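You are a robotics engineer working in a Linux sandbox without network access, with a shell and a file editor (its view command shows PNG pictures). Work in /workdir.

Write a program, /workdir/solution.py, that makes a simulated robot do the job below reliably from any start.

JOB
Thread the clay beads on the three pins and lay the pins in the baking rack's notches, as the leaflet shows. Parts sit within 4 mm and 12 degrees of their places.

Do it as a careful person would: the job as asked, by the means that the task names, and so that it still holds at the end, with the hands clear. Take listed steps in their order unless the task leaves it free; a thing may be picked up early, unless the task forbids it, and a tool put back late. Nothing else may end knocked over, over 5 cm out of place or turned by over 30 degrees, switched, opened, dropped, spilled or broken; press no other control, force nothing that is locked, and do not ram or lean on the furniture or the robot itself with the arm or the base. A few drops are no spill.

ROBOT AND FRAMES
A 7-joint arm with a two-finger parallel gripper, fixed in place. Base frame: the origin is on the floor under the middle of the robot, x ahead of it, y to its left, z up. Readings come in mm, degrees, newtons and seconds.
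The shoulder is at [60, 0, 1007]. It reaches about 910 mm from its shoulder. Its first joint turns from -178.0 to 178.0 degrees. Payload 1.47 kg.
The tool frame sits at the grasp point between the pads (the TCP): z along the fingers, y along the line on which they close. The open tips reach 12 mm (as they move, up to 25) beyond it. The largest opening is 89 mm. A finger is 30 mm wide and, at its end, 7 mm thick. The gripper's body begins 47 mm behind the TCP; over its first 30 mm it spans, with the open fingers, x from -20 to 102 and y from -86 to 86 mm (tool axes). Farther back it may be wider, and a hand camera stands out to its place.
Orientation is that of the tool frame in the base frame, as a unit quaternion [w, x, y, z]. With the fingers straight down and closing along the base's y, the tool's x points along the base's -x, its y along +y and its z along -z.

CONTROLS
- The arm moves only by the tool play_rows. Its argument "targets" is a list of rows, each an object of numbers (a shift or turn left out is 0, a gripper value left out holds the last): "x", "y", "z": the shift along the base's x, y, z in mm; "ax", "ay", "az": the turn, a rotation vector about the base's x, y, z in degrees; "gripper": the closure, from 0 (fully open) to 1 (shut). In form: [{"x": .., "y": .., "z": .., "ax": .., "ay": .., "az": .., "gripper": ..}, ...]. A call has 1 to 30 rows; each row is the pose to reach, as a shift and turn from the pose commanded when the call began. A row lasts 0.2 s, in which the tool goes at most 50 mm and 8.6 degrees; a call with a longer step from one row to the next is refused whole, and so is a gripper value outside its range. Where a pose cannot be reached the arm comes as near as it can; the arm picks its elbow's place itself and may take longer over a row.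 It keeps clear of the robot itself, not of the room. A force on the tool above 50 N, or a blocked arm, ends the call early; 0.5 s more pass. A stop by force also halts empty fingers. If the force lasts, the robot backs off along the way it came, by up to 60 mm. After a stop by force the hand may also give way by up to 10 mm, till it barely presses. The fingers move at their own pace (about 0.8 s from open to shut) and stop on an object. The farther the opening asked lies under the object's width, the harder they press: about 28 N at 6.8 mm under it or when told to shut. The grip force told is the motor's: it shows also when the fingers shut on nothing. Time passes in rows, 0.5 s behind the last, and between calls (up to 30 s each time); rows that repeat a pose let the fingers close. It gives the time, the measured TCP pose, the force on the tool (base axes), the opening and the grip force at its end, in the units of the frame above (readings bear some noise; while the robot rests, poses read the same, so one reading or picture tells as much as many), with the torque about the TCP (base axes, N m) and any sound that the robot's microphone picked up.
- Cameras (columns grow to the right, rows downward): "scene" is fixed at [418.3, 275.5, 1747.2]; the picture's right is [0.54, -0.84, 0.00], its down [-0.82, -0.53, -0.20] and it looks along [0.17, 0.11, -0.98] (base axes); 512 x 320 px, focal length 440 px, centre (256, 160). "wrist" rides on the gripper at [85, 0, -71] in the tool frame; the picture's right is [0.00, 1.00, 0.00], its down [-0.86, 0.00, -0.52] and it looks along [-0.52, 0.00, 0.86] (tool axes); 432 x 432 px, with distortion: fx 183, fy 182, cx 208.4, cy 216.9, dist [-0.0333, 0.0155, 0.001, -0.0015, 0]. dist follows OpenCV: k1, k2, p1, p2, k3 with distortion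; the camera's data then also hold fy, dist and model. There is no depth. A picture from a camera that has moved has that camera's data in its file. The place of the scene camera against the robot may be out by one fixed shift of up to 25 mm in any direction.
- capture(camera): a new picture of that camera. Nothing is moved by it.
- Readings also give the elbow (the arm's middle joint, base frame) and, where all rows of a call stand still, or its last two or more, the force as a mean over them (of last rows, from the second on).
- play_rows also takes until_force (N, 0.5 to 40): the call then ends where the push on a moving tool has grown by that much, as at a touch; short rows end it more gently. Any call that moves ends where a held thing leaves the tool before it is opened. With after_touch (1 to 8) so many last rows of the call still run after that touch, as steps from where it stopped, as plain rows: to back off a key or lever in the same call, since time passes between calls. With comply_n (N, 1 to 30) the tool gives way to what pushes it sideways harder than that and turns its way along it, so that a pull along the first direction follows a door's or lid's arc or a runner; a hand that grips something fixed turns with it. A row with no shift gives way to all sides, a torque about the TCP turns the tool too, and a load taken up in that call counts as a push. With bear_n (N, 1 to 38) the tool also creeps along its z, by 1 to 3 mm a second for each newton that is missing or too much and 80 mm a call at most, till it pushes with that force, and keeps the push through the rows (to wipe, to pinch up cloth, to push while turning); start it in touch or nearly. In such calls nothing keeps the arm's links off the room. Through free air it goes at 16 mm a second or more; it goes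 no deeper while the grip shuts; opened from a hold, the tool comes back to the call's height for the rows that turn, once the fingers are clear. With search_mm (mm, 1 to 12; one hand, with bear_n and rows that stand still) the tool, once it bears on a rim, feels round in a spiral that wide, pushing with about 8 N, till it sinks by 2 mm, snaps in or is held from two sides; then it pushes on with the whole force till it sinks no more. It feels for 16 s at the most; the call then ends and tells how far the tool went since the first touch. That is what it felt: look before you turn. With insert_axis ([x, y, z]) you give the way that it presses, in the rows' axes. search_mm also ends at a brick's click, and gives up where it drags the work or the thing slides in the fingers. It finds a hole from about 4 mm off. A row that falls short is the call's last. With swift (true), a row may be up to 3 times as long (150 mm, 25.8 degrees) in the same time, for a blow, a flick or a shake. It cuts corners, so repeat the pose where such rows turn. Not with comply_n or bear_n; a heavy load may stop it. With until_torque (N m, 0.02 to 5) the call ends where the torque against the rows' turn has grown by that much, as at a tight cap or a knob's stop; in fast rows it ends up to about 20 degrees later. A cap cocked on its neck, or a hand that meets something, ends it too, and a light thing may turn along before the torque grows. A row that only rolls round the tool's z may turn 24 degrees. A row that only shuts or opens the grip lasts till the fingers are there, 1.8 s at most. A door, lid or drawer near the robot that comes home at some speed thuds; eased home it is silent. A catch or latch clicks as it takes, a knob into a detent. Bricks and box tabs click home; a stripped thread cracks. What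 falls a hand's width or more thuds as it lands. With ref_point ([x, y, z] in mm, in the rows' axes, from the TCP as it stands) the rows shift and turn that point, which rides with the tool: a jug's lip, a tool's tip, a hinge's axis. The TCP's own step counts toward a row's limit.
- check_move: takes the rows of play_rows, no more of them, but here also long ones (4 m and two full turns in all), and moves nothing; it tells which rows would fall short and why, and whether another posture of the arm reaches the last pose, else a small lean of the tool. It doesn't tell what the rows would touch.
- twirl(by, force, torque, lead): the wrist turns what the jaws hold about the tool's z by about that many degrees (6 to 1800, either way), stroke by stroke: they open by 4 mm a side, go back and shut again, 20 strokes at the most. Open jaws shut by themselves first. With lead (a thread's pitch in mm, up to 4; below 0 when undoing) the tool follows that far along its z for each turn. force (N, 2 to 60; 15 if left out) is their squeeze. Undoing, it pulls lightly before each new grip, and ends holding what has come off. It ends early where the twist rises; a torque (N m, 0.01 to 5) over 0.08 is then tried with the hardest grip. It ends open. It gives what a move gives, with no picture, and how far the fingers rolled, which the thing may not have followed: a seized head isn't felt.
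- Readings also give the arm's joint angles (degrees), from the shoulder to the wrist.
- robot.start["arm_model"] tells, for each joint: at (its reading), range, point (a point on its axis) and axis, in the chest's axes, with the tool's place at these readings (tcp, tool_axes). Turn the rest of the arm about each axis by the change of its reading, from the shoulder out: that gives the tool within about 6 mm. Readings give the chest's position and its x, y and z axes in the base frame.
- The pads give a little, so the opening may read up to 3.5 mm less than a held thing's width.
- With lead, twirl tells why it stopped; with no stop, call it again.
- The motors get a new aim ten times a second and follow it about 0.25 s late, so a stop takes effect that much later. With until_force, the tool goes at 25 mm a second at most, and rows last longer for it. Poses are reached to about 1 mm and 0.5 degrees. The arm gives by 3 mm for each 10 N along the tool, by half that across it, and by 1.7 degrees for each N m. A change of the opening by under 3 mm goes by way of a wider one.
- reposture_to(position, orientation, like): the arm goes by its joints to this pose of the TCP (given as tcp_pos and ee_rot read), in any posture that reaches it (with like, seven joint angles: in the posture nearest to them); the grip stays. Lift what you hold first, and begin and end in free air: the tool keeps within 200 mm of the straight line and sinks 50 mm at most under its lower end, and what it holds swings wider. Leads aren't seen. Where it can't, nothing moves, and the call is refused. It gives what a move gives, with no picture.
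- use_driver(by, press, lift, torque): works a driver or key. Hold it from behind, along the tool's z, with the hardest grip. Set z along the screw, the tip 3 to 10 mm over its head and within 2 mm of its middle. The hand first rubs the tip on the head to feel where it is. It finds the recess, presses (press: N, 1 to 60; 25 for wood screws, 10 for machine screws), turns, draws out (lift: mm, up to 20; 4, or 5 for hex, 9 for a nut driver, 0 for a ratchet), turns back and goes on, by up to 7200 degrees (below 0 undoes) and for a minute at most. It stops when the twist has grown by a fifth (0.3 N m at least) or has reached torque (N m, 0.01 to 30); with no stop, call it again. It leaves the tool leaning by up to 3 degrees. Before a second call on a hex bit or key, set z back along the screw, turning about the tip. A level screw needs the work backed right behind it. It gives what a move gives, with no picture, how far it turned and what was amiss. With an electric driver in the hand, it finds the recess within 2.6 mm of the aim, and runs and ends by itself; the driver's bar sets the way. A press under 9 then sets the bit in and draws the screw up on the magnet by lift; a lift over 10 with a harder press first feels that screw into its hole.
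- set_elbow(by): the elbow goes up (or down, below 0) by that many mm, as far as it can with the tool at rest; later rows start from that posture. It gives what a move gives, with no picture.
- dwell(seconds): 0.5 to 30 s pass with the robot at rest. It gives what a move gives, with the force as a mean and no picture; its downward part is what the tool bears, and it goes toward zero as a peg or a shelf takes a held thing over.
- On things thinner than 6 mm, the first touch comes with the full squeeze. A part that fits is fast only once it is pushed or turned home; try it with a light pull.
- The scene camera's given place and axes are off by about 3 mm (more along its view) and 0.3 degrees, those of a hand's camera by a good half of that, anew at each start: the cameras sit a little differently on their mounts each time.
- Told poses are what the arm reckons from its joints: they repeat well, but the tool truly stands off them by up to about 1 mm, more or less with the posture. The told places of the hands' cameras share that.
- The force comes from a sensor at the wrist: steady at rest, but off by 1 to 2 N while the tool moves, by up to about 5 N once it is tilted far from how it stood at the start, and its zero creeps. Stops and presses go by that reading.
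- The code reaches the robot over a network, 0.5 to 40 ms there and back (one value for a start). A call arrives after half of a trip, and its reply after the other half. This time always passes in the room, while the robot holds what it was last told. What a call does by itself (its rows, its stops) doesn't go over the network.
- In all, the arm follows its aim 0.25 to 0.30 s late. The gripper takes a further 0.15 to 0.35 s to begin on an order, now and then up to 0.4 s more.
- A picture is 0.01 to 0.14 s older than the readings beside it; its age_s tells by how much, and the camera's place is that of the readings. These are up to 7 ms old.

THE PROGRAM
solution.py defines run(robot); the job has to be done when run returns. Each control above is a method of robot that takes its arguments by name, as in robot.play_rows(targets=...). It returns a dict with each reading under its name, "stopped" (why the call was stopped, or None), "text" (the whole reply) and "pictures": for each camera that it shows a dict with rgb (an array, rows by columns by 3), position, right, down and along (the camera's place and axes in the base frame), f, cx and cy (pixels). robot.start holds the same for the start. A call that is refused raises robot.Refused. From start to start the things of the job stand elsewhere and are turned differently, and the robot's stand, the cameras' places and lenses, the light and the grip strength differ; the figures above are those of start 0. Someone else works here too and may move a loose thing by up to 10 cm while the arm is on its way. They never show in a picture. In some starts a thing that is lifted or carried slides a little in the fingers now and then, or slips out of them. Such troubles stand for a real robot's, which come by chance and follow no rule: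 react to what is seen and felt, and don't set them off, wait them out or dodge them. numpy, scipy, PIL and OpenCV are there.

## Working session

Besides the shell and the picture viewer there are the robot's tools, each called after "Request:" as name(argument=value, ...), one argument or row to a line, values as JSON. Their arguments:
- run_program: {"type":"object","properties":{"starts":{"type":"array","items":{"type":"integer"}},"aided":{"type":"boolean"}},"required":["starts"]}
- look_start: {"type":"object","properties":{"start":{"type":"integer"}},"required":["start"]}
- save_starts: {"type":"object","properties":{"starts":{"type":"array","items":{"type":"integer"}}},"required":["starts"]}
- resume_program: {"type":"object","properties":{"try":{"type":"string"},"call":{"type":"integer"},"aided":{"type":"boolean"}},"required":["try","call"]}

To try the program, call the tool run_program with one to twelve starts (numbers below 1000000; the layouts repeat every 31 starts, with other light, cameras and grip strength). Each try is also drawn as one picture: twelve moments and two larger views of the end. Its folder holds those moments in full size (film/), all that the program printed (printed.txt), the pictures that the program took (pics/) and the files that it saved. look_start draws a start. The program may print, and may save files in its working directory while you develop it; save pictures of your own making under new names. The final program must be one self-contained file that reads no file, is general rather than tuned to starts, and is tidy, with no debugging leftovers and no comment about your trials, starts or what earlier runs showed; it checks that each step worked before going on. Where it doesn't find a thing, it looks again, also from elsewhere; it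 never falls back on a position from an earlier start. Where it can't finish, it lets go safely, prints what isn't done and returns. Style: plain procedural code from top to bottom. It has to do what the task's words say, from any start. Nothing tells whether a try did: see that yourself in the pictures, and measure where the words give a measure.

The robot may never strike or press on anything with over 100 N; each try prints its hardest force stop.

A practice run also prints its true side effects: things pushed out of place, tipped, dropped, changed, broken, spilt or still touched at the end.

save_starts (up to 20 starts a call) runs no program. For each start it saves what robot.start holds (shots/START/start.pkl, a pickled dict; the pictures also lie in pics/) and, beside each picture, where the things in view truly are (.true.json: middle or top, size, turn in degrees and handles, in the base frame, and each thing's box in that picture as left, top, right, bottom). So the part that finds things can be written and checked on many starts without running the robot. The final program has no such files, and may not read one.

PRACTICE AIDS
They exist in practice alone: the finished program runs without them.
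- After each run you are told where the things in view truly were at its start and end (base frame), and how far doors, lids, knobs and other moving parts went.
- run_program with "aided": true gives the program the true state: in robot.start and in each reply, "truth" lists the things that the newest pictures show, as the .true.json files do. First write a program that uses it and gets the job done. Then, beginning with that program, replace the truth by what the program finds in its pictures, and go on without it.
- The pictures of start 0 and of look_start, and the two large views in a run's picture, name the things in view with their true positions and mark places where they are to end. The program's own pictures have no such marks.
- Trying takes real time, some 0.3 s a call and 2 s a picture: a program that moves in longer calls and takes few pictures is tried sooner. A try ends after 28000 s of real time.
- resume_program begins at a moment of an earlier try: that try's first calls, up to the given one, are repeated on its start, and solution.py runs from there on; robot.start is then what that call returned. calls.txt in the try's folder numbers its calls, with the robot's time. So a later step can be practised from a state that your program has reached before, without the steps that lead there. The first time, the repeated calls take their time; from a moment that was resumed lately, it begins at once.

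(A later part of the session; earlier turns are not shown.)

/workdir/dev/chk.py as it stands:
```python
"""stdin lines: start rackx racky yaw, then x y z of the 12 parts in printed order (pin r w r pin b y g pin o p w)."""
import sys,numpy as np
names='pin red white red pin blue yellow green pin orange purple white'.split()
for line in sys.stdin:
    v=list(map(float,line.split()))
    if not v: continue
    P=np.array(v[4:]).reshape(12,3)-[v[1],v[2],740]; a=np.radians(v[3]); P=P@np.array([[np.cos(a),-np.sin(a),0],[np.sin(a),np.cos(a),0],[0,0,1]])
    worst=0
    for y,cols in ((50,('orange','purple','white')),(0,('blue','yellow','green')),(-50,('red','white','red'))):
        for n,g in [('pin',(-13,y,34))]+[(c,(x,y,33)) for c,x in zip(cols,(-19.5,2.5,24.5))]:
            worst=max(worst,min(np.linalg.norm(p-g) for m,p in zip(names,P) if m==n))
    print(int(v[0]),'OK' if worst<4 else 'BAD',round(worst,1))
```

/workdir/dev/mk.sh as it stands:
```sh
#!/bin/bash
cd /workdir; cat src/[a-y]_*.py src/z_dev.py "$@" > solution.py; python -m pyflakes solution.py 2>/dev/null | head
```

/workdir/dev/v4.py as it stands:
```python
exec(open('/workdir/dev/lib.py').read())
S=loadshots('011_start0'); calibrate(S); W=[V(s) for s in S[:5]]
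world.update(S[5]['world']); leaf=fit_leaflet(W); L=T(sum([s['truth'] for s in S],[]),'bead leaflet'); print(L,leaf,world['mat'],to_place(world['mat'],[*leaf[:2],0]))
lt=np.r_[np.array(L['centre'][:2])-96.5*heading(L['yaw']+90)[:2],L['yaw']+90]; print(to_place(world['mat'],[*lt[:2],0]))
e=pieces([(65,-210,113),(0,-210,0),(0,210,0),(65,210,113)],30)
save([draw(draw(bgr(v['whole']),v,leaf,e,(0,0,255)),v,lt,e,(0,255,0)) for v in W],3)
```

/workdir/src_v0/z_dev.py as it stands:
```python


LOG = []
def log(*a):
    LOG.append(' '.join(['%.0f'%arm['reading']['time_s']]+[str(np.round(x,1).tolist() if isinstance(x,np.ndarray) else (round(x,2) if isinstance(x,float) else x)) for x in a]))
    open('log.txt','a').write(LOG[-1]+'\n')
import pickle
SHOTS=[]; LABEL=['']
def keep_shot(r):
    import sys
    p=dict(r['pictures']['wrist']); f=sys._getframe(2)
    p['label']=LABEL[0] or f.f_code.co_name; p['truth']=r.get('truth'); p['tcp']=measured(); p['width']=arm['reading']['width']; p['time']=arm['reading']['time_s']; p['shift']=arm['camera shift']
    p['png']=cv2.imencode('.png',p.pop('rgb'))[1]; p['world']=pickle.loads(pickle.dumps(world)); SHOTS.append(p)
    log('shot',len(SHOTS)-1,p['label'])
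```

View /workdir/runs/042_start230/film.png

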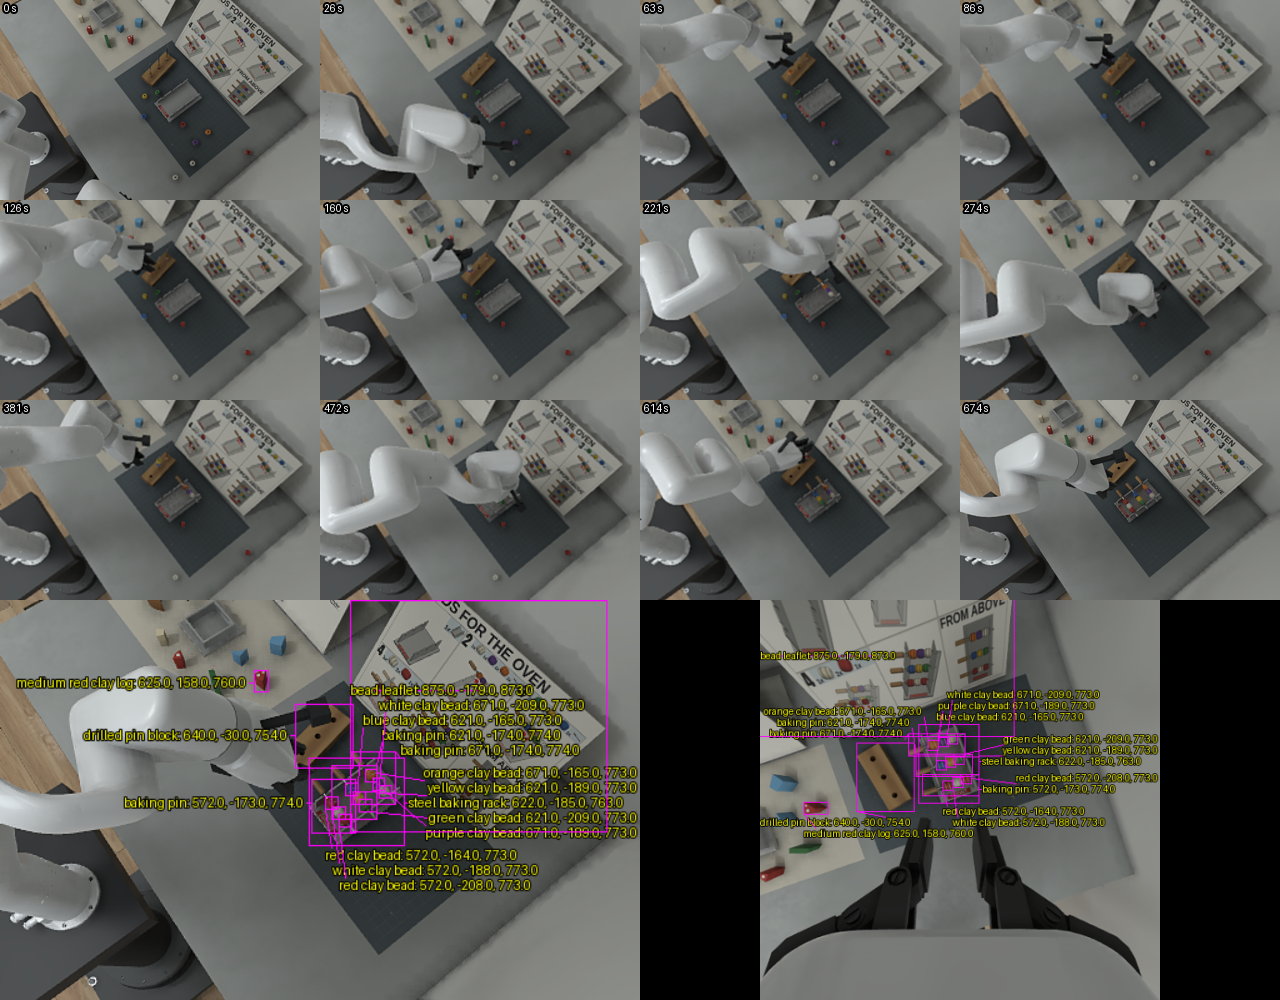

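Request:
run_program(
  starts=[241,242,243,244,245,246,247,248,249,250,251,252],
)

```text
start 241: the program ran to its end; ended at 637 s after 469 calls; force stops 0; side effects: none; picture: runs/043_start241/film.png
truly, at the start (base frame, mm): steel baking rack middle [647.0, -211.0, 763.0], turned 85.0 degrees; baking pin middle [515.0, 17.0, 818.0], turned -108.0 degrees; red clay bead middle [386.0, -209.0, 750.0], turned 138.0 degrees; white clay bead middle [582.0, -349.0, 750.0], turned 155.0 degrees; red clay bead middle [457.0, -402.0, 750.0], turned 152.0 degrees; baking pin middle [562.0, 2.0, 818.0], turned -108.0 degrees; blue clay bead middle [364.0, -425.0, 750.0], turned -43.0 degrees; yellow clay bead middle [537.0, -415.0, 750.0], turned -169.0 degrees; green clay bead middle [521.0, -213.0, 750.0], turned 123.0 degrees; baking pin middle [610.0, -13.0, 818.0], turned -108.0 degrees; orange clay bead middle [489.0, -269.0, 750.0], turned 26.0 degrees; purple clay bead middle [438.0, -120.0, 750.0], turned 174.0 degrees; white clay bead middle [600.0, -399.0, 750.0], turned 172.0 degrees; dark green clay log middle [541.0, 209.0, 760.0], turned -110.0 degrees; small red clay log middle [512.0, 308.0, 760.0], turned -35.0 degrees; drilled pin block middle [562.0, 2.0, 754.0], turned -108.0 degrees
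truly, at the end (base frame, mm): steel baking rack middle [647.0, -211.0, 763.0], turned 85.0 degrees; baking pin middle [595.0, -218.0, 774.0], turned -6.0 degrees; red clay bead middle [694.0, -236.0, 773.0], turned 175.0 degrees; white clay bead middle [599.0, -184.0, 773.0], turned 174.0 degrees; red clay bead middle [698.0, -192.0, 773.0], turned 175.0 degrees; baking pin middle [645.0, -222.0, 774.0], turned -5.0 degrees; blue clay bead middle [644.0, -231.0, 773.0], turned -5.0 degrees; yellow clay bead middle [646.0, -207.0, 773.0], turned -5.0 degrees; green clay bead middle [648.0, -187.0, 773.0], turned 175.0 degrees; baking pin middle [695.0, -227.0, 774.0], turned -5.0 degrees; orange clay bead middle [594.0, -227.0, 773.0], turned 174.0 degrees; purple clay bead middle [597.0, -203.0, 773.0], turned 174.0 degrees; white clay bead middle [696.0, -212.0, 773.0], turned 175.0 degrees; drilled pin block middle [562.0, 2.0, 754.0], turned -108.0 degrees; bead leaflet middle [875.0, -154.0, 873.0], turned -87.0 degrees; medium red clay log middle [625.0, 158.0, 760.0], turned 40.0 degrees
Done: the pin with orange, purple, white in its notches
Done: the pin with blue, yellow, green in its notches
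Done: the pin with red, white, red in its notches

start 242: the program ran to its end; ended at 571 s after 426 calls; force stops 0; side effects: none; picture: runs/043_start242/film.png
truly, at the start (base frame, mm): steel baking rack middle [624.0, -226.0, 763.0], turned -84.0 degrees; baking pin middle [477.0, -84.0, 818.0], turned -67.0 degrees; red clay bead middle [641.0, -47.0, 750.0], turned 42.0 degrees; white clay bead middle [474.0, -237.0, 750.0], turned 59.0 degrees; red clay bead middle [737.0, -8.0, 750.0], turned 68.0 degrees; baking pin middle [523.0, -65.0, 818.0], turned -67.0 degrees; blue clay bead middle [662.0, -480.0, 750.0], turned -154.0 degrees; yellow clay bead middle [577.0, -359.0, 750.0], turned 155.0 degrees; green clay bead middle [623.0, -319.0, 750.0], turned -174.0 degrees; baking pin middle [569.0, -45.0, 818.0], turned -67.0 degrees; orange clay bead middle [489.0, -367.0, 750.0], turned -147.0 degrees; purple clay bead middle [418.0, -407.0, 750.0], turned -105.0 degrees; white clay bead middle [654.0, -93.0, 750.0], turned 46.0 degrees; drilled pin block middle [523.0, -65.0, 754.0], turned -67.0 degrees; medium red clay log middle [625.0, 158.0, 760.0], turned 40.0 degrees; dark green clay log middle [541.0, 209.0, 760.0], turned -110.0 degrees
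truly, at the end (base frame, mm): steel baking rack middle [624.0, -226.0, 763.0], turned -84.0 degrees; baking pin middle [672.0, -209.0, 774.0], turned -174.0 degrees; red clay bead middle [576.0, -255.0, 773.0], turned 6.0 degrees; white clay bead middle [574.0, -235.0, 773.0], turned 6.0 degrees; red clay bead middle [572.0, -211.0, 773.0], turned 6.0 degrees; baking pin middle [622.0, -215.0, 774.0], turned -174.0 degrees; blue clay bead middle [621.0, -206.0, 773.0], turned -174.0 degrees; yellow clay bead middle [624.0, -229.0, 773.0], turned 6.0 degrees; green clay bead middle [626.0, -249.0, 773.0], turned 5.0 degrees; baking pin middle [572.0, -220.0, 774.0], turned -174.0 degrees; orange clay bead middle [671.0, -200.0, 773.0], turned -174.0 degrees; purple clay bead middle [674.0, -223.0, 773.0], turned -174.0 degrees; white clay bead middle [676.0, -243.0, 773.0], turned 6.0 degrees; drilled pin block middle [523.0, -64.0, 754.0], turned -67.0 degrees; bead leaflet middle [880.0, -202.0, 873.0], turned -91.0 degrees; medium red clay log middle [625.0, 158.0, 760.0], turned 40.0 degrees
Done: the pin with orange, purple, white in its notches
Done: the pin with blue, yellow, green in its notches
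Done: the pin with red, white, red in its notches

start 243: the program ran to its end; ended at 626 s after 476 calls; force stops 0; side effects: none; picture: runs/043_start243/film.png
truly, at the start (base frame, mm): steel baking rack middle [658.0, -200.0, 763.0], turned -84.0 degrees; baking pin middle [485.0, -17.0, 818.0], turned -98.0 degrees; red clay bead middle [723.0, -1.0, 750.0], turned -67.0 degrees; white clay bead middle [682.0, -401.0, 750.0], turned -82.0 degrees; red clay bead middle [535.0, -437.0, 750.0], turned 81.0 degrees; baking pin middle [535.0, -24.0, 818.0], turned -98.0 degrees; blue clay bead middle [643.0, -93.0, 750.0], turned -26.0 degrees; yellow clay bead middle [509.0, -150.0, 750.0], turned 162.0 degrees; green clay bead middle [700.0, -291.0, 750.0], turned 134.0 degrees; baking pin middle [584.0, -31.0, 818.0], turned -98.0 degrees; orange clay bead middle [676.0, -457.0, 750.0], turned -9.0 degrees; purple clay bead middle [608.0, -352.0, 750.0], turned -97.0 degrees; white clay bead middle [423.0, -278.0, 750.0], turned 10.0 degrees; drilled pin block middle [535.0, -24.0, 754.0], turned -98.0 degrees; medium red clay log middle [625.0, 158.0, 760.0], turned 40.0 degrees; dark green clay log middle [541.0, 209.0, 760.0], turned -110.0 degrees
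truly, at the end (base frame, mm): steel baking rack middle [658.0, -199.0, 763.0], turned -84.0 degrees; baking pin middle [707.0, -182.0, 774.0], turned -174.0 degrees; red clay bead middle [606.0, -185.0, 773.0], turned -174.0 degrees; white clay bead middle [710.0, -217.0, 773.0], turned -174.0 degrees; red clay bead middle [611.0, -228.0, 773.0], turned 6.0 degrees; baking pin middle [657.0, -189.0, 774.0], turned -174.0 degrees; blue clay bead middle [656.0, -180.0, 773.0], turned -174.0 degrees; yellow clay bead middle [659.0, -203.0, 773.0], turned 6.0 degrees; green clay bead middle [661.0, -223.0, 773.0], turned 5.0 degrees; baking pin middle [607.0, -192.0, 774.0], turned -174.0 degrees; orange clay bead middle [706.0, -175.0, 773.0], turned -174.0 degrees; purple clay bead middle [708.0, -197.0, 773.0], turned -174.0 degrees; white clay bead middle [609.0, -208.0, 773.0], turned -174.0 degrees; drilled pin block middle [535.0, -24.0, 754.0], turned -98.0 degrees; medium red clay log middle [625.0, 158.0, 760.0], turned 40.0 degrees
Done: the pin with orange, purple, white in its notches
Done: the pin with blue, yellow, green in its notches
Done: the pin with red, white, red in its notches

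start 244: the program ran to its end; ended at 553 s after 403 calls; force stops 0; side effects: none; picture: runs/043_start244/film.png
truly, at the start (base frame, mm): steel baking rack middle [562.0, 20.0, 763.0], turned 77.0 degrees; baking pin middle [567.0, 142.0, 818.0], turned -78.0 degrees; red clay bead middle [571.0, -118.0, 750.0], turned -11.0 degrees; white clay bead middle [670.0, -94.0, 750.0], turned 36.0 degrees; red clay bead middle [599.0, -182.0, 750.0], turned -175.0 degrees; baking pin middle [616.0, 153.0, 818.0], turned -78.0 degrees; blue clay bead middle [655.0, -207.0, 750.0], turned -58.0 degrees; yellow clay bead middle [449.0, 153.0, 750.0], turned 134.0 degrees; green clay bead middle [710.0, 38.0, 750.0], turned -42.0 degrees; baking pin middle [664.0, 163.0, 818.0], turned -78.0 degrees; orange clay bead middle [714.0, -202.0, 750.0], turned 25.0 degrees; purple clay bead middle [514.0, -180.0, 750.0], turned 171.0 degrees; white clay bead middle [538.0, -297.0, 750.0], turned 8.0 degrees; drilled pin block middle [616.0, 153.0, 754.0], turned -78.0 degrees; medium red clay log middle [625.0, 358.0, 760.0], turned 40.0 degrees; dark green clay log middle [541.0, 409.0, 760.0], turned -110.0 degrees
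truly, at the end (base frame, mm): steel baking rack middle [562.0, 20.0, 763.0], turned 77.0 degrees; baking pin middle [511.0, 20.0, 774.0], turned -14.0 degrees; red clay bead middle [606.0, -12.0, 773.0], turned -13.0 degrees; white clay bead middle [611.0, 12.0, 773.0], turned -13.0 degrees; red clay bead middle [616.0, 32.0, 773.0], turned 167.0 degrees; baking pin middle [559.0, 9.0, 774.0], turned -13.0 degrees; blue clay bead middle [557.0, 0.0, 773.0], turned -14.0 degrees; yellow clay bead middle [563.0, 23.0, 773.0], turned 167.0 degrees; green clay bead middle [567.0, 43.0, 773.0], turned -13.0 degrees; baking pin middle [608.0, -3.0, 774.0], turned -13.0 degrees; orange clay bead middle [509.0, 11.0, 773.0], turned -14.0 degrees; purple clay bead middle [515.0, 35.0, 773.0], turned 167.0 degrees; white clay bead middle [519.0, 54.0, 773.0], turned -13.0 degrees; drilled pin block middle [616.0, 153.0, 754.0], turned -78.0 degrees; bead leaflet middle [868.0, 14.0, 873.0], turned -89.0 degrees
Done: the pin with orange, purple, white in its notches
Done: the pin with blue, yellow, green in its notches
Done: the pin with red, white, red in its notches

start 245: the program ran to its end; ended at 545 s after 408 calls; force stops 0; side effects: none; picture: runs/043_start245/film.png
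truly, at the start (base frame, mm): steel baking rack middle [605.0, -20.0, 763.0], turned -119.0 degrees; baking pin middle [619.0, 167.0, 818.0], turned -96.0 degrees; red clay bead middle [815.0, -292.0, 750.0], turned -123.0 degrees; white clay bead middle [548.0, -275.0, 750.0], turned -75.0 degrees; red clay bead middle [565.0, -175.0, 750.0], turned 176.0 degrees; baking pin middle [669.0, 162.0, 818.0], turned -96.0 degrees; blue clay bead middle [745.0, 10.0, 750.0], turned -26.0 degrees; yellow clay bead middle [547.0, 175.0, 750.0], turned -123.0 degrees; green clay bead middle [734.0, -224.0, 750.0], turned 97.0 degrees; baking pin middle [719.0, 156.0, 818.0], turned -96.0 degrees; orange clay bead middle [577.0, -322.0, 750.0], turned 139.0 degrees; purple clay bead middle [649.0, -320.0, 750.0], turned -129.0 degrees; white clay bead middle [700.0, -171.0, 750.0], turned -179.0 degrees
truly, at the end (base frame, mm): steel baking rack middle [605.0, -20.0, 763.0], turned -119.0 degrees; baking pin middle [654.0, -34.0, 774.0], turned 151.0 degrees; red clay bead middle [550.0, -17.0, 773.0], turned 152.0 degrees; white clay bead middle [637.0, -66.0, 773.0], turned 151.0 degrees; red clay bead middle [572.0, 23.0, 773.0], turned -29.0 degrees; baking pin middle [610.0, -11.0, 774.0], turned 151.0 degrees; blue clay bead middle [615.0, -3.0, 773.0], turned 151.0 degrees; yellow clay bead middle [603.0, -24.0, 773.0], turned 151.0 degrees; green clay bead middle [593.0, -41.0, 773.0], turned -29.0 degrees; baking pin middle [567.0, 15.0, 774.0], turned 151.0 degrees; orange clay bead middle [659.0, -27.0, 773.0], turned -29.0 degrees; purple clay bead middle [647.0, -48.0, 773.0], turned 151.0 degrees; white clay bead middle [560.0, 1.0, 773.0], turned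 151.0 degrees; drilled pin block middle [669.0, 162.0, 754.0], turned -96.0 degrees
Done: the pin with orange, purple, white in its notches
Done: the pin with blue, yellow, green in its notches
Done: the pin with red, white, red in its notches

start 246: the program ran to its end; ended at 557 s after 424 calls; force stops 0; side effects: none; picture: runs/043_start246/film.png
truly, at the start (base frame, mm): steel baking rack middle [672.0, -235.0, 763.0], turned -90.0 degrees; baking pin middle [553.0, -26.0, 818.0], turned -129.0 degrees; red clay bead middle [679.0, -554.0, 750.0], turned -53.0 degrees; white clay bead middle [543.0, -207.0, 750.0], turned 40.0 degrees; red clay bead middle [737.0, -123.0, 750.0], turned 20.0 degrees; baking pin middle [591.0, -57.0, 818.0], turned -129.0 degrees; blue clay bead middle [548.0, -355.0, 750.0], turned -100.0 degrees; yellow clay bead middle [741.0, -1.0, 750.0], turned 28.0 degrees; green clay bead middle [701.0, -385.0, 750.0], turned -39.0 degrees; baking pin middle [630.0, -89.0, 818.0], turned -129.0 degrees; orange clay bead middle [689.0, -332.0, 750.0], turned -63.0 degrees; purple clay bead middle [485.0, -470.0, 750.0], turned -40.0 degrees; white clay bead middle [537.0, -282.0, 750.0], turned -75.0 degrees; drilled pin block middle [591.0, -57.0, 754.0], turned -129.0 degrees; dark green clay log middle [591.0, 159.0, 760.0], turned -110.0 degrees; medium red clay log middle [675.0, 108.0, 760.0], turned 40.0 degrees
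truly, at the end (base frame, mm): steel baking rack middle [672.0, -235.0, 763.0], turned -90.0 degrees; baking pin middle [721.0, -222.0, 774.0], turned 180.0 degrees; red clay bead middle [622.0, -258.0, 773.0], turned 180.0 degrees; white clay bead middle [622.0, -238.0, 773.0], turned 180.0 degrees; red clay bead middle [622.0, -214.0, 773.0], turned 0.0 degrees; baking pin middle [672.0, -222.0, 774.0], turned 180.0 degrees; blue clay bead middle [672.0, -216.0, 773.0], turned 180.0 degrees; yellow clay bead middle [672.0, -239.0, 773.0], turned 180.0 degrees; green clay bead middle [672.0, -259.0, 773.0], turned 180.0 degrees; baking pin middle [622.0, -223.0, 774.0], turned 180.0 degrees; orange clay bead middle [722.0, -213.0, 773.0], turned -180.0 degrees; purple clay bead middle [721.0, -238.0, 773.0], turned 180.0 degrees; white clay bead middle [721.0, -258.0, 773.0], turned -180.0 degrees; drilled pin block middle [591.0, -57.0, 754.0], turned -129.0 degrees; medium red clay log middle [675.0, 108.0, 760.0], turned 40.0 degrees
Done: the pin with orange, purple, white in its notches
Done: the pin with blue, yellow, green in its notches
Done: the pin with red, white, red in its notches

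start 247: the program ran to its end; ended at 558 s after 431 calls; force stops 0; side effects: none; picture: runs/043_start247/film.png
truly, at the start (base frame, mm): steel baking rack middle [601.0, -201.0, 763.0], turned -83.0 degrees; baking pin middle [582.0, -10.0, 818.0], turned -63.0 degrees; red clay bead middle [609.0, -373.0, 750.0], turned -43.0 degrees; white clay bead middle [720.0, -347.0, 750.0], turned -48.0 degrees; red clay bead middle [445.0, -176.0, 750.0], turned -119.0 degrees; baking pin middle [626.0, 12.0, 818.0], turned -63.0 degrees; blue clay bead middle [608.0, -413.0, 750.0], turned 2.0 degrees; yellow clay bead middle [612.0, -472.0, 750.0], turned 134.0 degrees; green clay bead middle [727.0, -118.0, 750.0], turned -161.0 degrees; baking pin middle [671.0, 35.0, 818.0], turned -63.0 degrees; orange clay bead middle [537.0, -472.0, 750.0], turned -141.0 degrees; purple clay bead middle [431.0, -129.0, 750.0], turned -130.0 degrees; white clay bead middle [721.0, -265.0, 750.0], turned 0.0 degrees; dark green clay log middle [541.0, 209.0, 760.0], turned -110.0 degrees; small red clay log middle [512.0, 308.0, 760.0], turned -35.0 degrees; medium red clay log middle [625.0, 158.0, 760.0], turned 40.0 degrees
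truly, at the end (base frame, mm): steel baking rack middle [601.0, -201.0, 763.0], turned -83.0 degrees; baking pin middle [648.0, -183.0, 774.0], turned -173.0 degrees; red clay bead middle [554.0, -231.0, 773.0], turned -173.0 degrees; white clay bead middle [552.0, -211.0, 773.0], turned -173.0 degrees; red clay bead middle [549.0, -188.0, 773.0], turned -173.0 degrees; baking pin middle [598.0, -189.0, 774.0], turned -173.0 degrees; blue clay bead middle [598.0, -180.0, 773.0], turned 7.0 degrees; yellow clay bead middle [600.0, -205.0, 773.0], turned 7.0 degrees; green clay bead middle [603.0, -225.0, 773.0], turned 7.0 degrees; baking pin middle [550.0, -197.0, 774.0], turned -173.0 degrees; orange clay bead middle [647.0, -174.0, 773.0], turned -173.0 degrees; purple clay bead middle [650.0, -198.0, 773.0], turned -173.0 degrees; white clay bead middle [652.0, -218.0, 773.0], turned -173.0 degrees; drilled pin block middle [626.0, 12.0, 754.0], turned -63.0 degrees; bead leaflet middle [877.0, -207.0, 873.0], turned -88.0 degrees; medium red clay log middle [625.0, 158.0, 760.0], turned 40.0 degrees
Done: the pin with orange, purple, white in its notches
Done: the pin with blue, yellow, green in its notches
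Done: the pin with red, white, red in its notches

start 248: the program ran to its end; ended at 589 s after 433 calls; force stops 0; side effects: none; picture: runs/043_start248/film.png
truly, at the start (base frame, mm): steel baking rack middle [431.0, 343.0, 763.0], turned -163.0 degrees; baking pin middle [384.0, 568.0, 818.0], turned -66.0 degrees; red clay bead middle [581.0, 268.0, 750.0], turned -149.0 degrees; white clay bead middle [698.0, 221.0, 750.0], turned 45.0 degrees; red clay bead middle [619.0, 455.0, 750.0], turned -33.0 degrees; baking pin middle [430.0, 588.0, 818.0], turned -66.0 degrees; blue clay bead middle [635.0, 396.0, 750.0], turned 122.0 degrees; yellow clay bead middle [586.0, 191.0, 750.0], turned 166.0 degrees; green clay bead middle [569.0, 449.0, 750.0], turned -55.0 degrees; baking pin middle [476.0, 608.0, 818.0], turned -66.0 degrees; orange clay bead middle [701.0, 168.0, 750.0], turned -60.0 degrees; purple clay bead middle [733.0, 201.0, 750.0], turned 62.0 degrees; white clay bead middle [523.0, 432.0, 750.0], turned 93.0 degrees; drilled pin block middle [430.0, 588.0, 754.0], turned -66.0 degrees
truly, at the end (base frame, mm): steel baking rack middle [431.0, 343.0, 763.0], turned -163.0 degrees; baking pin middle [457.0, 299.0, 774.0], turned 107.0 degrees; red clay bead middle [437.0, 397.0, 773.0], turned -74.0 degrees; white clay bead middle [423.0, 289.0, 773.0], turned 107.0 degrees; red clay bead middle [395.0, 385.0, 773.0], turned 107.0 degrees; baking pin middle [442.0, 346.0, 774.0], turned 107.0 degrees; blue clay bead middle [451.0, 349.0, 773.0], turned -73.0 degrees; yellow clay bead middle [428.0, 342.0, 773.0], turned -73.0 degrees; green clay bead middle [409.0, 336.0, 773.0], turned 107.0 degrees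; baking pin middle [428.0, 395.0, 774.0], turned 106.0 degrees; orange clay bead middle [465.0, 302.0, 773.0], turned 106.0 degrees; purple clay bead middle [442.0, 295.0, 773.0], turned -74.0 degrees; white clay bead middle [414.0, 390.0, 773.0], turned 106.0 degrees; drilled pin block middle [430.0, 588.0, 754.0], turned -66.0 degrees
Done: the pin with orange, purple, white in its notches
Done: the pin with blue, yellow, green in its notches
Done: the pin with red, white, red in its notches

start 249: the program ran to its end; ended at 606 s after 453 calls; force stops 0; side effects: none; picture: runs/043_start249/film.png
truly, at the start (base frame, mm): steel baking rack middle [619.0, -270.0, 763.0], turned -97.0 degrees; baking pin middle [617.0, -144.0, 818.0], turned -80.0 degrees; red clay bead middle [492.0, -302.0, 750.0], turned -164.0 degrees; white clay bead middle [677.0, -382.0, 750.0], turned 3.0 degrees; red clay bead middle [378.0, -309.0, 750.0], turned 95.0 degrees; baking pin middle [667.0, -135.0, 818.0], turned -80.0 degrees; blue clay bead middle [416.0, -548.0, 750.0], turned -122.0 degrees; yellow clay bead middle [520.0, -455.0, 750.0], turned -159.0 degrees; green clay bead middle [744.0, -336.0, 750.0], turned -97.0 degrees; baking pin middle [716.0, -126.0, 818.0], turned -80.0 degrees; orange clay bead middle [667.0, -508.0, 750.0], turned 27.0 degrees; purple clay bead middle [611.0, -403.0, 750.0], turned 48.0 degrees; white clay bead middle [500.0, -387.0, 750.0], turned 2.0 degrees
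truly, at the end (base frame, mm): steel baking rack middle [619.0, -267.0, 763.0], turned -97.0 degrees; baking pin middle [670.0, -261.0, 774.0], turned 173.0 degrees; red clay bead middle [573.0, -240.0, 773.0], turned -7.0 degrees; white clay bead middle [666.0, -297.0, 773.0], turned 173.0 degrees; red clay bead middle [567.0, -285.0, 773.0], turned -7.0 degrees; baking pin middle [621.0, -257.0, 774.0], turned 173.0 degrees; blue clay bead middle [622.0, -248.0, 773.0], turned 173.0 degrees; yellow clay bead middle [619.0, -272.0, 773.0], turned 173.0 degrees; green clay bead middle [616.0, -292.0, 773.0], turned 173.0 degrees; baking pin middle [572.0, -249.0, 774.0], turned 173.0 degrees; orange clay bead middle [671.0, -255.0, 773.0], turned -7.0 degrees; purple clay bead middle [668.0, -277.0, 773.0], turned -7.0 degrees; white clay bead middle [570.0, -265.0, 773.0], turned 173.0 degrees; drilled pin block middle [667.0, -135.0, 754.0], turned -80.0 degrees; medium red clay log middle [625.0, 58.0, 760.0], turned 40.0 degrees; dark green clay log middle [541.0, 109.0, 760.0], turned -110.0 degrees
Done: the pin with orange, purple, white in its notches
Done: the pin with blue, yellow, green in its notches
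Done: the pin with red, white, red in its notches

start 250: the program ran to its end; ended at 626 s after 488 calls; force stops 0; side effects: none; picture: runs/043_start250/film.png
truly, at the start (base frame, mm): steel baking rack middle [610.0, 63.0, 763.0], turned -95.0 degrees; baking pin middle [572.0, 165.0, 818.0], turned -90.0 degrees; red clay bead middle [569.0, -53.0, 750.0], turned -141.0 degrees; white clay bead middle [622.0, -66.0, 750.0], turned 169.0 degrees; red clay bead middle [627.0, 236.0, 750.0], turned 107.0 degrees; baking pin middle [622.0, 165.0, 818.0], turned -90.0 degrees; blue clay bead middle [648.0, -24.0, 750.0], turned 136.0 degrees; yellow clay bead middle [421.0, -203.0, 750.0], turned -93.0 degrees; green clay bead middle [555.0, -106.0, 750.0], turned -129.0 degrees; baking pin middle [672.0, 165.0, 818.0], turned -90.0 degrees; orange clay bead middle [471.0, 109.0, 750.0], turned 16.0 degrees; purple clay bead middle [463.0, 8.0, 750.0], turned 173.0 degrees; white clay bead middle [694.0, -210.0, 750.0], turned 2.0 degrees; drilled pin block middle [622.0, 165.0, 754.0], turned -90.0 degrees; medium red clay log middle [625.0, 358.0, 760.0], turned 40.0 degrees; dark green clay log middle [541.0, 409.0, 760.0], turned -110.0 degrees
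truly, at the end (base frame, mm): steel baking rack middle [610.0, 65.0, 763.0], turned -96.0 degrees; baking pin middle [661.0, 72.0, 774.0], turned 174.0 degrees; red clay bead middle [558.0, 46.0, 773.0], turned -5.0 degrees; white clay bead middle [559.0, 66.0, 773.0], turned -5.0 degrees; red clay bead middle [562.0, 90.0, 773.0], turned -5.0 degrees; baking pin middle [612.0, 75.0, 774.0], turned 174.0 degrees; blue clay bead middle [613.0, 84.0, 773.0], turned -5.0 degrees; yellow clay bead middle [610.0, 61.0, 773.0], turned 174.0 degrees; green clay bead middle [608.0, 41.0, 773.0], turned 174.0 degrees; baking pin middle [561.0, 81.0, 774.0], turned 175.0 degrees; orange clay bead middle [662.0, 81.0, 773.0], turned -6.0 degrees; purple clay bead middle [660.0, 61.0, 773.0], turned -6.0 degrees; white clay bead middle [657.0, 33.0, 773.0], turned 174.0 degrees; drilled pin block middle [622.0, 169.0, 754.0], turned -88.0 degrees; bead leaflet middle [835.0, 36.0, 873.0], turned -85.0 degrees
Done: the pin with orange, purple, white in its notches
Done: the pin with blue, yellow, green in its notches
Done: the pin with red, white, red in its notches

start 251: the program ran to its end; ended at 542 s after 405 calls; force stops 0; side effects: none; picture: runs/043_start251/film.png
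truly, at the start (base frame, mm): steel baking rack middle [494.0, -244.0, 763.0], turned 88.0 degrees; baking pin middle [622.0, 1.0, 818.0], turned -111.0 degrees; red clay bead middle [650.0, -199.0, 750.0], turned -1.0 degrees; white clay bead middle [480.0, -115.0, 750.0], turned 158.0 degrees; red clay bead middle [523.0, -99.0, 750.0], turned -119.0 degrees; baking pin middle [669.0, -17.0, 818.0], turned -111.0 degrees; blue clay bead middle [561.0, -399.0, 750.0], turned -106.0 degrees; yellow clay bead middle [599.0, -476.0, 750.0], turned 18.0 degrees; green clay bead middle [623.0, -435.0, 750.0], turned 98.0 degrees; baking pin middle [716.0, -35.0, 818.0], turned -111.0 degrees; orange clay bead middle [702.0, -405.0, 750.0], turned 91.0 degrees; purple clay bead middle [651.0, -137.0, 750.0], turned 114.0 degrees; white clay bead middle [705.0, -176.0, 750.0], turned 134.0 degrees; drilled pin block middle [669.0, -17.0, 754.0], turned -111.0 degrees
truly, at the end (base frame, mm): steel baking rack middle [494.0, -244.0, 763.0], turned 88.0 degrees; baking pin middle [444.0, -254.0, 774.0], turned -2.0 degrees; red clay bead middle [545.0, -222.0, 773.0], turned -2.0 degrees; white clay bead middle [545.0, -242.0, 773.0], turned 178.0 degrees; red clay bead middle [543.0, -266.0, 773.0], turned -2.0 degrees; baking pin middle [494.0, -255.0, 774.0], turned -2.0 degrees; blue clay bead middle [494.0, -264.0, 773.0], turned -2.0 degrees; yellow clay bead middle [494.0, -240.0, 773.0], turned 178.0 degrees; green clay bead middle [495.0, -220.0, 773.0], turned 178.0 degrees; baking pin middle [544.0, -257.0, 774.0], turned -2.0 degrees; orange clay bead middle [444.0, -263.0, 773.0], turned 178.0 degrees; purple clay bead middle [444.0, -239.0, 773.0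], turned 178.0 degrees; white clay bead middle [445.0, -219.0, 773.0], turned 178.0 degrees; drilled pin block middle [669.0, -17.0, 754.0], turned -111.0 degrees; bead leaflet middle [876.0, -185.0, 873.0], turned -90.0 degrees; medium red clay log middle [625.0, 158.0, 760.0], turned 40.0 degrees
Done: the pin with orange, purple, white in its notches
Done: the pin with blue, yellow, green in its notches
Done: the pin with red, white, red in its notches

start 252: the program ran to its end; ended at 593 s after 429 calls; force stops 0; side effects: none; picture: runs/043_start252/film.png
truly, at the start (base frame, mm): steel baking rack middle [632.0, -218.0, 763.0], turned -21.0 degrees; baking pin middle [566.0, 9.0, 818.0], turned -93.0 degrees; red clay bead middle [593.0, -65.0, 750.0], turned 28.0 degrees; white clay bead middle [414.0, -131.0, 750.0], turned -133.0 degrees; red clay bead middle [679.0, -407.0, 750.0], turned 90.0 degrees; baking pin middle [616.0, 6.0, 818.0], turned -93.0 degrees; blue clay bead middle [477.0, -233.0, 750.0], turned 148.0 degrees; yellow clay bead middle [466.0, -99.0, 750.0], turned 144.0 degrees; green clay bead middle [744.0, -237.0, 750.0], turned 73.0 degrees; baking pin middle [666.0, 4.0, 818.0], turned -93.0 degrees; orange clay bead middle [613.0, -400.0, 750.0], turned 14.0 degrees; purple clay bead middle [558.0, -441.0, 750.0], turned 56.0 degrees; white clay bead middle [461.0, -432.0, 750.0], turned -142.0 degrees; dark green clay log middle [541.0, 209.0, 760.0], turned -110.0 degrees; medium red clay log middle [625.0, 158.0, 760.0], turned 40.0 degrees; drilled pin block middle [616.0, 6.0, 754.0], turned -93.0 degrees
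truly, at the end (base frame, mm): steel baking rack middle [632.0, -218.0, 763.0], turned -21.0 degrees; baking pin middle [639.0, -167.0, 774.0], turned -111.0 degrees; red clay bead middle [595.0, -257.0, 773.0], turned -111.0 degrees; white clay bead middle [618.0, -265.0, 773.0], turned -111.0 degrees; red clay bead middle [636.0, -273.0, 773.0], turned 69.0 degrees; baking pin middle [622.0, -214.0, 774.0], turned -111.0 degrees; blue clay bead middle [613.0, -211.0, 773.0], turned 69.0 degrees; yellow clay bead middle [636.0, -220.0, 773.0], turned 69.0 degrees; green clay bead middle [654.0, -227.0, 773.0], turned 69.0 degrees; baking pin middle [603.0, -260.0, 774.0], turned -111.0 degrees; orange clay bead middle [631.0, -163.0, 773.0], turned 69.0 degrees; purple clay bead middle [654.0, -172.0, 773.0], turned 69.0 degrees; white clay bead middle [672.0, -179.0, 773.0], turned -111.0 degrees; drilled pin block middle [616.0, 7.0, 754.0], turned -93.0 degrees; bead leaflet middle [879.0, -210.0, 873.0], turned -90.0 degrees; medium red clay log middle [625.0, 158.0, 760.0], turned 40.0 degrees
Done: the pin with orange, purple, white in its notches
Done: the pin with blue, yellow, green in its notches
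Done: the pin with red, white, red in its notches
```

```bash
cd /workdir; cat > dev/end043.txt <<'E'
241 647 -211 85  595 -218 774 694 -236 773 599 -184 773 698 -192 773 645 -222 774 644 -231 773 646 -207 773 648 -187 773 695 -227 774 594 -227 773 597 -203 773 696 -212 773
242 624 -226 -84  672 -209 774 576 -255 773 574 -235 773 572 -211 773 622 -215 774 621 -206 773 624 -229 773 626 -249 773 572 -220 774 671 -200 773 674 -223 773 676 -243 773
243 658 -199 -84  707 -182 774 606 -185 773 710 -217 773 611 -228 773 657 -189 774 656 -180 773 659 -203 773 661 -223 773 607 -192 774 706 -175 773 708 -197 773 609 -208 773
244 562 20 77  511 20 774 606 -12 773 611 12 773 616 32 773 559 9 774 557 0 773 563 23 773 567 43 773 608 -3 774 509 11 773 515 35 773 519 54 773
245 605 -20 -119  654 -34 774 550 -17 773 637 -66 773 572 23 773 610 -11 774 615 -3 773 603 -24 773 593 -41 773 567 15 774 659 -27 773 647 -48 773 560 1 773
246 672 -235 -90  721 -222 774 622 -258 773 622 -238 773 622 -214 773 672 -222 774 672 -216 773 672 -239 773 672 -259 773 622 -223 774 722 -213 773 721 -238 773 721 -258 773
247 601 -201 -83  648 -183 774 554 -231 773 552 -211 773 549 -188 773 598 -189 774 598 -180 773 600 -205 773 603 -225 773 550 -197 774 647 -174 773 650 -198 773 652 -218 773
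248 431 343 -163  457 299 774 437 397 773 423 289 773 395 385 773 442 346 774 451 349 773 428 342 773 409 336 773 428 395 774 465 302 773 442 295 773 414 390 773
249 619 -267 -97  670 -261 774 573 -240 773 666 -297 773 567 -285 773 621 -257 774 622 -248 773 619 -272 773 616 -292 773 572 -249 774 671 -255 773 668 -277 773 570 -265 773
250 610 65 -96  661 72 774 558 46 773 559 66 773 562 90 773 612 75 774 613 84 773 610 61 773 608 41 773 561 81 774 662 81 773 660 61 773 657 33 773
251 494 -244 88  444 -254 774 545 -222 773 545 -242 773 543 -266 773 494 -255 774 494 -264 773 494 -240 773 495 -220 773 544 -257 774 444 -263 773 444 -239 773 445 -219 773
252 632 -218 -21  639 -167 774 595 -257 773 618 -265 773 636 -273 773 622 -214 774 613 -211 773 636 -220 773 654 -227 773 603 -260 774 631 -163 773 654 -172 773 672 -179 773
E
python3 dev/chk.py < dev/end043.txt; grep -n "def laid_beads" -A32 src/g_track.py src/f_beads.py | cut -d- -f3- | head -70; ls runs/043_start250/pics | grep png | tr '\n' ' '
```

```text
241 OK 2.1
242 OK 2.2
243 OK 3.0
244 OK 1.8
245 OK 2.7
246 OK 2.5
247 OK 2.8
248 OK 2.5
249 OK 2.9
250 OK 3.8
251 OK 2.0
252 OK 2.2
src/f_beads.py:139:def laid_beads(view, notch, colours):
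    """The x of the beads on a laid pin, from their colours and two stripes each, and how clearly they show."""
    xs = np.arange(-55.0, 55.0, 0.25)
    skin = along_pin(view, notch, xs, 9.0, (-30, -15, 0, 15, 30))

    def at(profile, *offsets):
        return np.array([np.interp(xs + offset, xs, profile) for offset in offsets])

    light = sample(np.log(view["rgb"].min(-1)), skin).mean(1)
    ridge = np.nan_to_num(light - at(light, -1.7, 1.7).mean(0))
    scores = []
    for colour in colours:
        stripes = at(np.tanh(ridge / (-0.2 if colour == "white" else 0.4)), -4.3, 4.3)
        share = at(np.nan_to_num(colour_share(view, colour, skin).mean(1)), -7.5, -1.0, 1.0, 7.5)
        scores.append((stripes.min(0) + stripes.mean(0) + 1.0) * share.mean(0) / 3.0)
    triples = grid((-40, 19, 19), (5, 36, 36), 0.5).reshape(-1, 3).cumsum(1)
    triples = triples[triples[:, 2] < RACK_WALL_X - BEAD_LENGTH / 2.0 + 2.0]
    each = np.column_stack([np.interp(triples[:, k], xs, scores[k]) for k in range(3)])
    return middle_of_top(triples, each.sum(1), 1.2), each[each.sum(1).argmax()].min()


def laid_handle(view, notch):
    """How far a laid pin lies off its place along its length, from its handle, and how clearly that shows."""
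    xs, shifts = np.arange(-115.0, -10.0, 0.25), np.arange(-25.0, 25.0, 0.25)
    sides = [sample(tinted(view, "wood"), along_pin(view, notch, xs, 6.0, (turn - 20, turn, turn + 20))).mean(1)
             for turn in (0, 180)]
    wood = np.nan_to_num(np.minimum(*sides))
    outer, inner = HANDLE_XS
    probes = ((outer - 1.5, -0.2), (outer + 1.5, 0.2), ((outer + inner) / 2.0, 0.2),
              (inner - 1.5, 0.6), (inner + 1.5, -0.6))
    scores = sum(weight * np.interp(shifts + x, xs, wood) for x, weight in probes)
    return middle_of_top(shifts[:, None], scores, 3.0)[0], scores.max()
000_scene.png 000_wrist.png 008_wrist.png 012_wrist.png 015_wrist.png 020_wrist.png 024_wrist.png 030_wrist.png 055_wrist.png 058_wrist.png 071_wrist.png 086_wrist.png 089_wrist.png 103_wrist.png 115_wrist.png 118_wrist.png 130_wrist.png 133_wrist.png 138_wrist.png 141_wrist.png 158_wrist.png 162_wrist.png 171_wrist.png 175_wrist.png 178_wrist.png 188_wrist.png 191_wrist.png 195_wrist.png 205_wrist.png 208_wrist.png 211_wrist.png 221_wrist.png 224_wrist.png 231_wrist.png 234_wrist.png 237_wrist.png 249_wrist.png 252_wrist.png 265_wrist.png 283_wrist.png 287_wrist.png 299_wrist.png 312_wrist.png 315_wrist.png 325_wrist.png 328_wrist.png 331_wrist.png 334_wrist.png 348_wrist.png 352_wrist.png 361_wrist.png 364_wrist.png 367_wrist.png 376_wrist.png 380_wrist.png 384_wrist.png 393_wrist.png 396_wrist.png 402_wrist.png 409_wrist.png 412_wrist.png 423_wrist.png 433_wrist.png 436_wrist.png 447_wrist.png 457_wrist.png 461_wrist.png 470_wrist.png 473_wrist.png 476_wrist.png 479_wrist.png 491_wrist.png 495_wrist.png 503_wrist.png 507_wrist.png 510_wrist.png 518_wrist.png 521_wrist.png 525_wrist.png 528_wrist.png 532_wrist.png 536_wrist.png 
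```

```bash
cd /workdir; dev/mk.sh
```

```text
(no output)
```

Request:
run_program(
  starts=[250],
  aided=true,
)

```text
start 250: the program ran to its end; ended at 617 s after 497 calls; force stops 0; side effects: none; picture: runs/044_start250/film.png
truly, at the start (base frame, mm): steel baking rack middle [610.0, 63.0, 763.0], turned -95.0 degrees; baking pin middle [572.0, 165.0, 818.0], turned -90.0 degrees; red clay bead middle [569.0, -53.0, 750.0], turned -141.0 degrees; white clay bead middle [622.0, -66.0, 750.0], turned 169.0 degrees; red clay bead middle [627.0, 236.0, 750.0], turned 107.0 degrees; baking pin middle [622.0, 165.0, 818.0], turned -90.0 degrees; blue clay bead middle [648.0, -24.0, 750.0], turned 136.0 degrees; yellow clay bead middle [421.0, -203.0, 750.0], turned -93.0 degrees; green clay bead middle [555.0, -106.0, 750.0], turned -129.0 degrees; baking pin middle [672.0, 165.0, 818.0], turned -90.0 degrees; orange clay bead middle [471.0, 109.0, 750.0], turned 16.0 degrees; purple clay bead middle [463.0, 8.0, 750.0], turned 173.0 degrees; white clay bead middle [694.0, -210.0, 750.0], turned 2.0 degrees; drilled pin block middle [622.0, 165.0, 754.0], turned -90.0 degrees; medium red clay log middle [625.0, 358.0, 760.0], turned 40.0 degrees; dark green clay log middle [541.0, 409.0, 760.0], turned -110.0 degrees
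truly, at the end (base frame, mm): steel baking rack middle [610.0, 65.0, 763.0], turned -96.0 degrees; baking pin middle [661.0, 71.0, 774.0], turned 174.0 degrees; red clay bead middle [558.0, 47.0, 773.0], turned -6.0 degrees; white clay bead middle [560.0, 66.0, 773.0], turned -6.0 degrees; red clay bead middle [562.0, 90.0, 773.0], turned -6.0 degrees; baking pin middle [611.0, 75.0, 774.0], turned 174.0 degrees; blue clay bead middle [613.0, 84.0, 773.0], turned -6.0 degrees; yellow clay bead middle [610.0, 60.0, 773.0], turned 174.0 degrees; green clay bead middle [608.0, 40.0, 773.0], turned 174.0 degrees; baking pin middle [562.0, 81.0, 774.0], turned 174.0 degrees; orange clay bead middle [662.0, 80.0, 773.0], turned 174.0 degrees; purple clay bead middle [660.0, 56.0, 773.0], turned -6.0 degrees; white clay bead middle [657.0, 36.0, 773.0], turned 174.0 degrees; drilled pin block middle [622.0, 168.0, 754.0], turned -88.0 degrees; bead leaflet middle [835.0, 36.0, 873.0], turned -85.0 degrees
Done: the pin with orange, purple, white in its notches
Done: the pin with blue, yellow, green in its notches
Done: the pin with red, white, red in its notches
```

```bash
cd /workdir; cp keep/v4.py solution.py; grep -E " laid |SLIDE|JUDGE|LAY|MISSED|NO REACH" runs/044_start250/log.txt | cut -c1-160; awk '/SLIDE/{c=9} c&&c--' runs/044_start250/log.txt | grep -E "SLIDE| at |SHORT|grip" | cut -c1-190 | head -30
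```

```text
176 LAY 0.91 20.00 0.00
190 laid 50.00 -0.50 0.75 [-22.1, -1.9, 18.3, 7.5] [-23.3, -2.9, 17.3, 8.0] true [-0.4] [-22.5, -2.4, 17.7]
194 SLIDE -65.00 12.00 1.50
210 laid 50.00 1.11 0.73 [-20.5, -0.3, 19.9, 7.8] [-21.6, -1.4, 18.8, 8.0] true [0.6] [-20.4, -1.3, 18.7]
212 SLIDE 9.25 20.50 4.81
228 laid 50.00 2.37 0.74 [-19.4, 3.5, 23.7, 7.4] [-20.5, 2.5, 22.9, 8.3] true [2.6] [-19.4, 2.7, 22.8]
230 SLIDE 13.14 20.50 1.55
246 laid 50.00 3.22 0.73 [-18.5, 5.7, 26.0, 7.5] [-19.5, 4.8, 25.1, 8.4] true [3.6] [-18.4, 5.7, 25.7]
249 SLIDE -61.28 12.00 -2.22
265 laid 50.00 1.66 0.73 [-19.9, 4.4, 24.6, 7.5] [-21.0, 3.3, 23.6, 8.3] true [1.6] [-20.5, 3.6, 23.7]
408 LAY 1.04 0.00 0.00
420 laid 0.00 1.23 0.76 [-20.4, -0.1, 20.1, 8.7] [-21.5, -1.1, 19.1, 8.4] true [0.9] [-21.2, -1.0, 19.0]
424 SLIDE 9.49 20.50 4.62
439 laid 0.00 1.28 0.76 [-20.2, 4.2, 24.6, 8.6] [-21.1, 3.5, 23.8, 8.6] true [2.0] [-20.1, 4.0, 24.1]
568 LAY 0.99 0.00 0.00
580 laid -50.00 0.82 0.76 [-21.0, -0.7, 19.4, 7.9] [-21.9, -1.6, 18.6, 8.1] true [1.1] [-20.8, -0.8, 19.3]
584 SLIDE 8.94 20.50 4.97
599 laid -50.00 1.34 0.71 [-20.4, 3.6, 23.7, 7.8] [-21.2, 2.9, 23.1, 8.1] true [2.1] [-19.8, 4.2, 23.3]
607 laid 50.00 1.70 0.72 [-20.0, 4.2, 24.4, 8.0] [-21.0, 3.4, 23.7, 8.0] true [1.7] [-20.4, 3.7, 23.9]
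613 laid 0.00 2.18 0.74 [-19.4, 5.0, 25.3, 8.8] [-20.6, 4.0, 24.4, 8.7] true [3.0] [-19.2, 5.0, 25.1]
617 JUDGE OK 2.95
194 SLIDE -65.00 12.00 1.50
197 at [666.0, 121.3, 792.7, 84.6, 10.0, 0.0] [-0.0, 0.1, 0.3, -0.1, 0.1, -0.0] [6.0, 39.0, 3.0, 93.0, 11.0, 46.0, -83.0] [-0.3, 1.0, 0.4] 30.00 
199 grip 8.50 12.00 8.50 [-0.1, 1.0, 0.8]
200 at [665.9, 119.8, 792.7, 84.6, 10.0, 0.0] [-0.4, 0.5, 0.3, -0.1, -0.0, -0.1] [6.0, 38.0, 3.0, 93.0, 11.0, 46.0, -83.0] [-0.2, 0.7, 0.5] 12.00 
201 grip 30.00 30.00 0.10 [0.0, 0.8, 0.5]
202 at [665.8, 119.9, 832.7, 84.6, 10.0, 0.0] [-0.2, -0.4, -0.1, -0.1, -0.0, -0.1] [6.0, 35.0, 3.0, 92.0, 10.0, 51.0, -82.0] [-0.1, 0.6, 0.6] 30.00 
212 SLIDE 9.25 20.50 4.81
216 at [659.5, 50.5, 793.0, -95.3, 0.0, 0.0] [-0.2, -0.5, -0.2, 0.1, -0.0, 0.0] [6.0, 37.0, -2.0, 95.0, 2.0, 48.0, 99.0] [0.4, 0.3, 0.6] 30.00 
217 grip 17.00 20.40 7.70 [0.2, 0.5, 1.0]
218 at [659.0, 45.7, 793.0, -95.3, 0.0, 0.0] [-0.3, 0.5, 0.1, 0.1, -0.0, 0.2] [6.0, 37.0, -2.0, 95.0, 2.0, 48.0, 98.0] [0.1, 0.1, 0.4] 20.40 
220 grip 30.00 30.00 0.00 [0.0, 0.1, 0.6]
221 at [658.9, 45.8, 833.0, -95.3, 0.0, 0.0] [-0.2, -0.0, -0.1, 0.1, -0.0, 0.2] [6.0, 33.0, -2.0, 94.0, 2.0, 53.0, 98.0] [0.5, 0.3, 0.9] 30.00 
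230 SLIDE 13.14 20.50 1.55
234 at [659.4, 46.7, 793.0, -95.4, 0.0, 0.0] [-0.3, 0.2, 0.4, 0.2, -0.2, -0.0] [6.0, 37.0, -2.0, 95.0, 2.0, 48.0, 99.0] [0.0, 0.3, 0.5] 30.00 
235 grip 17.00 20.40 9.10 [0.1, 0.3, 0.9]
236 at [659.2, 45.2, 793.0, -95.4, 0.0, 0.0] [-0.3, -0.4, 0.5, 0.2, -0.2, -0.0] [6.0, 37.0, -2.0, 95.0, 2.0, 48.0, 98.0] [0.5, -0.3, 0.9] 20.40 
237 grip 30.00 30.00 0.20 [0.7, 0.0, 0.7]
238 at [659.2, 45.1, 833.0, -95.4, 0.0, 0.0] [0.1, 0.2, 0.3, 0.2, -0.2, 0.1] [6.0, 33.0, -2.0, 94.0, 2.0, 53.0, 98.0] [0.3, -0.1, 0.3] 30.00 
249 SLIDE -61.28 12.00 -2.22
252 at [665.8, 117.6, 792.7, -95.4, -10.0, 0.0] [0.1, 0.5, 0.1, -0.1, 0.0, -0.1] [10.0, 38.0, -2.0, 93.0, 15.0, 47.0, 94.0] [-0.2, -0.1, 0.8] 30.00 
254 grip 8.50 12.00 8.90 [0.1, 0.1, 0.9]
255 at [666.0, 119.8, 792.7, -95.4, -10.0, 0.0] [0.4, -0.2, 0.4, -0.1, 0.0, -0.1] [10.0, 39.0, -2.0, 93.0, 15.0, 47.0, 94.0] [-0.2, 0.0, 0.4] 12.00 
256 grip 30.00 30.00 0.10 [-0.1, -0.1, 0.2]
257 at [666.1, 119.8, 832.7, -95.4, -10.0, 0.0] [-0.1, -0.2, 0.7, -0.1, 0.0, -0.1] [10.0, 35.0, -2.0, 92.0, 14.0, 52.0, 95.0] [-0.2, -0.1, 0.6] 30.00 
424 SLIDE 9.49 20.50 4.62
427 at [609.8, 55.7, 793.0, 84.3, 0.0, 0.0] [0.0, 0.1, -0.5, -0.0, -0.1, 0.2] [4.0, 29.0, 2.0, 108.0, -1.0, 43.0, -78.0] [0.1, -0.4, 0.5] 30.00 
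428 grip 17.00 20.40 7.60 [0.0, -0.6, 0.6]
430 at [609.3, 51.1, 793.0, 84.3, 0.0, -0.0] [0.1, 0.1, 0.4, -0.0, -0.1, 0.2] [4.0, 29.0, 1.0, 108.0, -1.0, 43.0, -78.0] [-0.1, -0.6, 0.0] 20.40 
431 grip 30.00 29.50 0.10 [0.0, -0.5, 0.3]
432 at [609.3, 51.1, 833.0, 84.3, 0.0, 0.0] [-0.5, 0.3, -0.8, -0.0, -0.1, 0.1] [4.0, 25.0, 2.0, 108.0, -1.0, 48.0, -78.0] [-0.3, -0.5, 0.4] 29.50 
```

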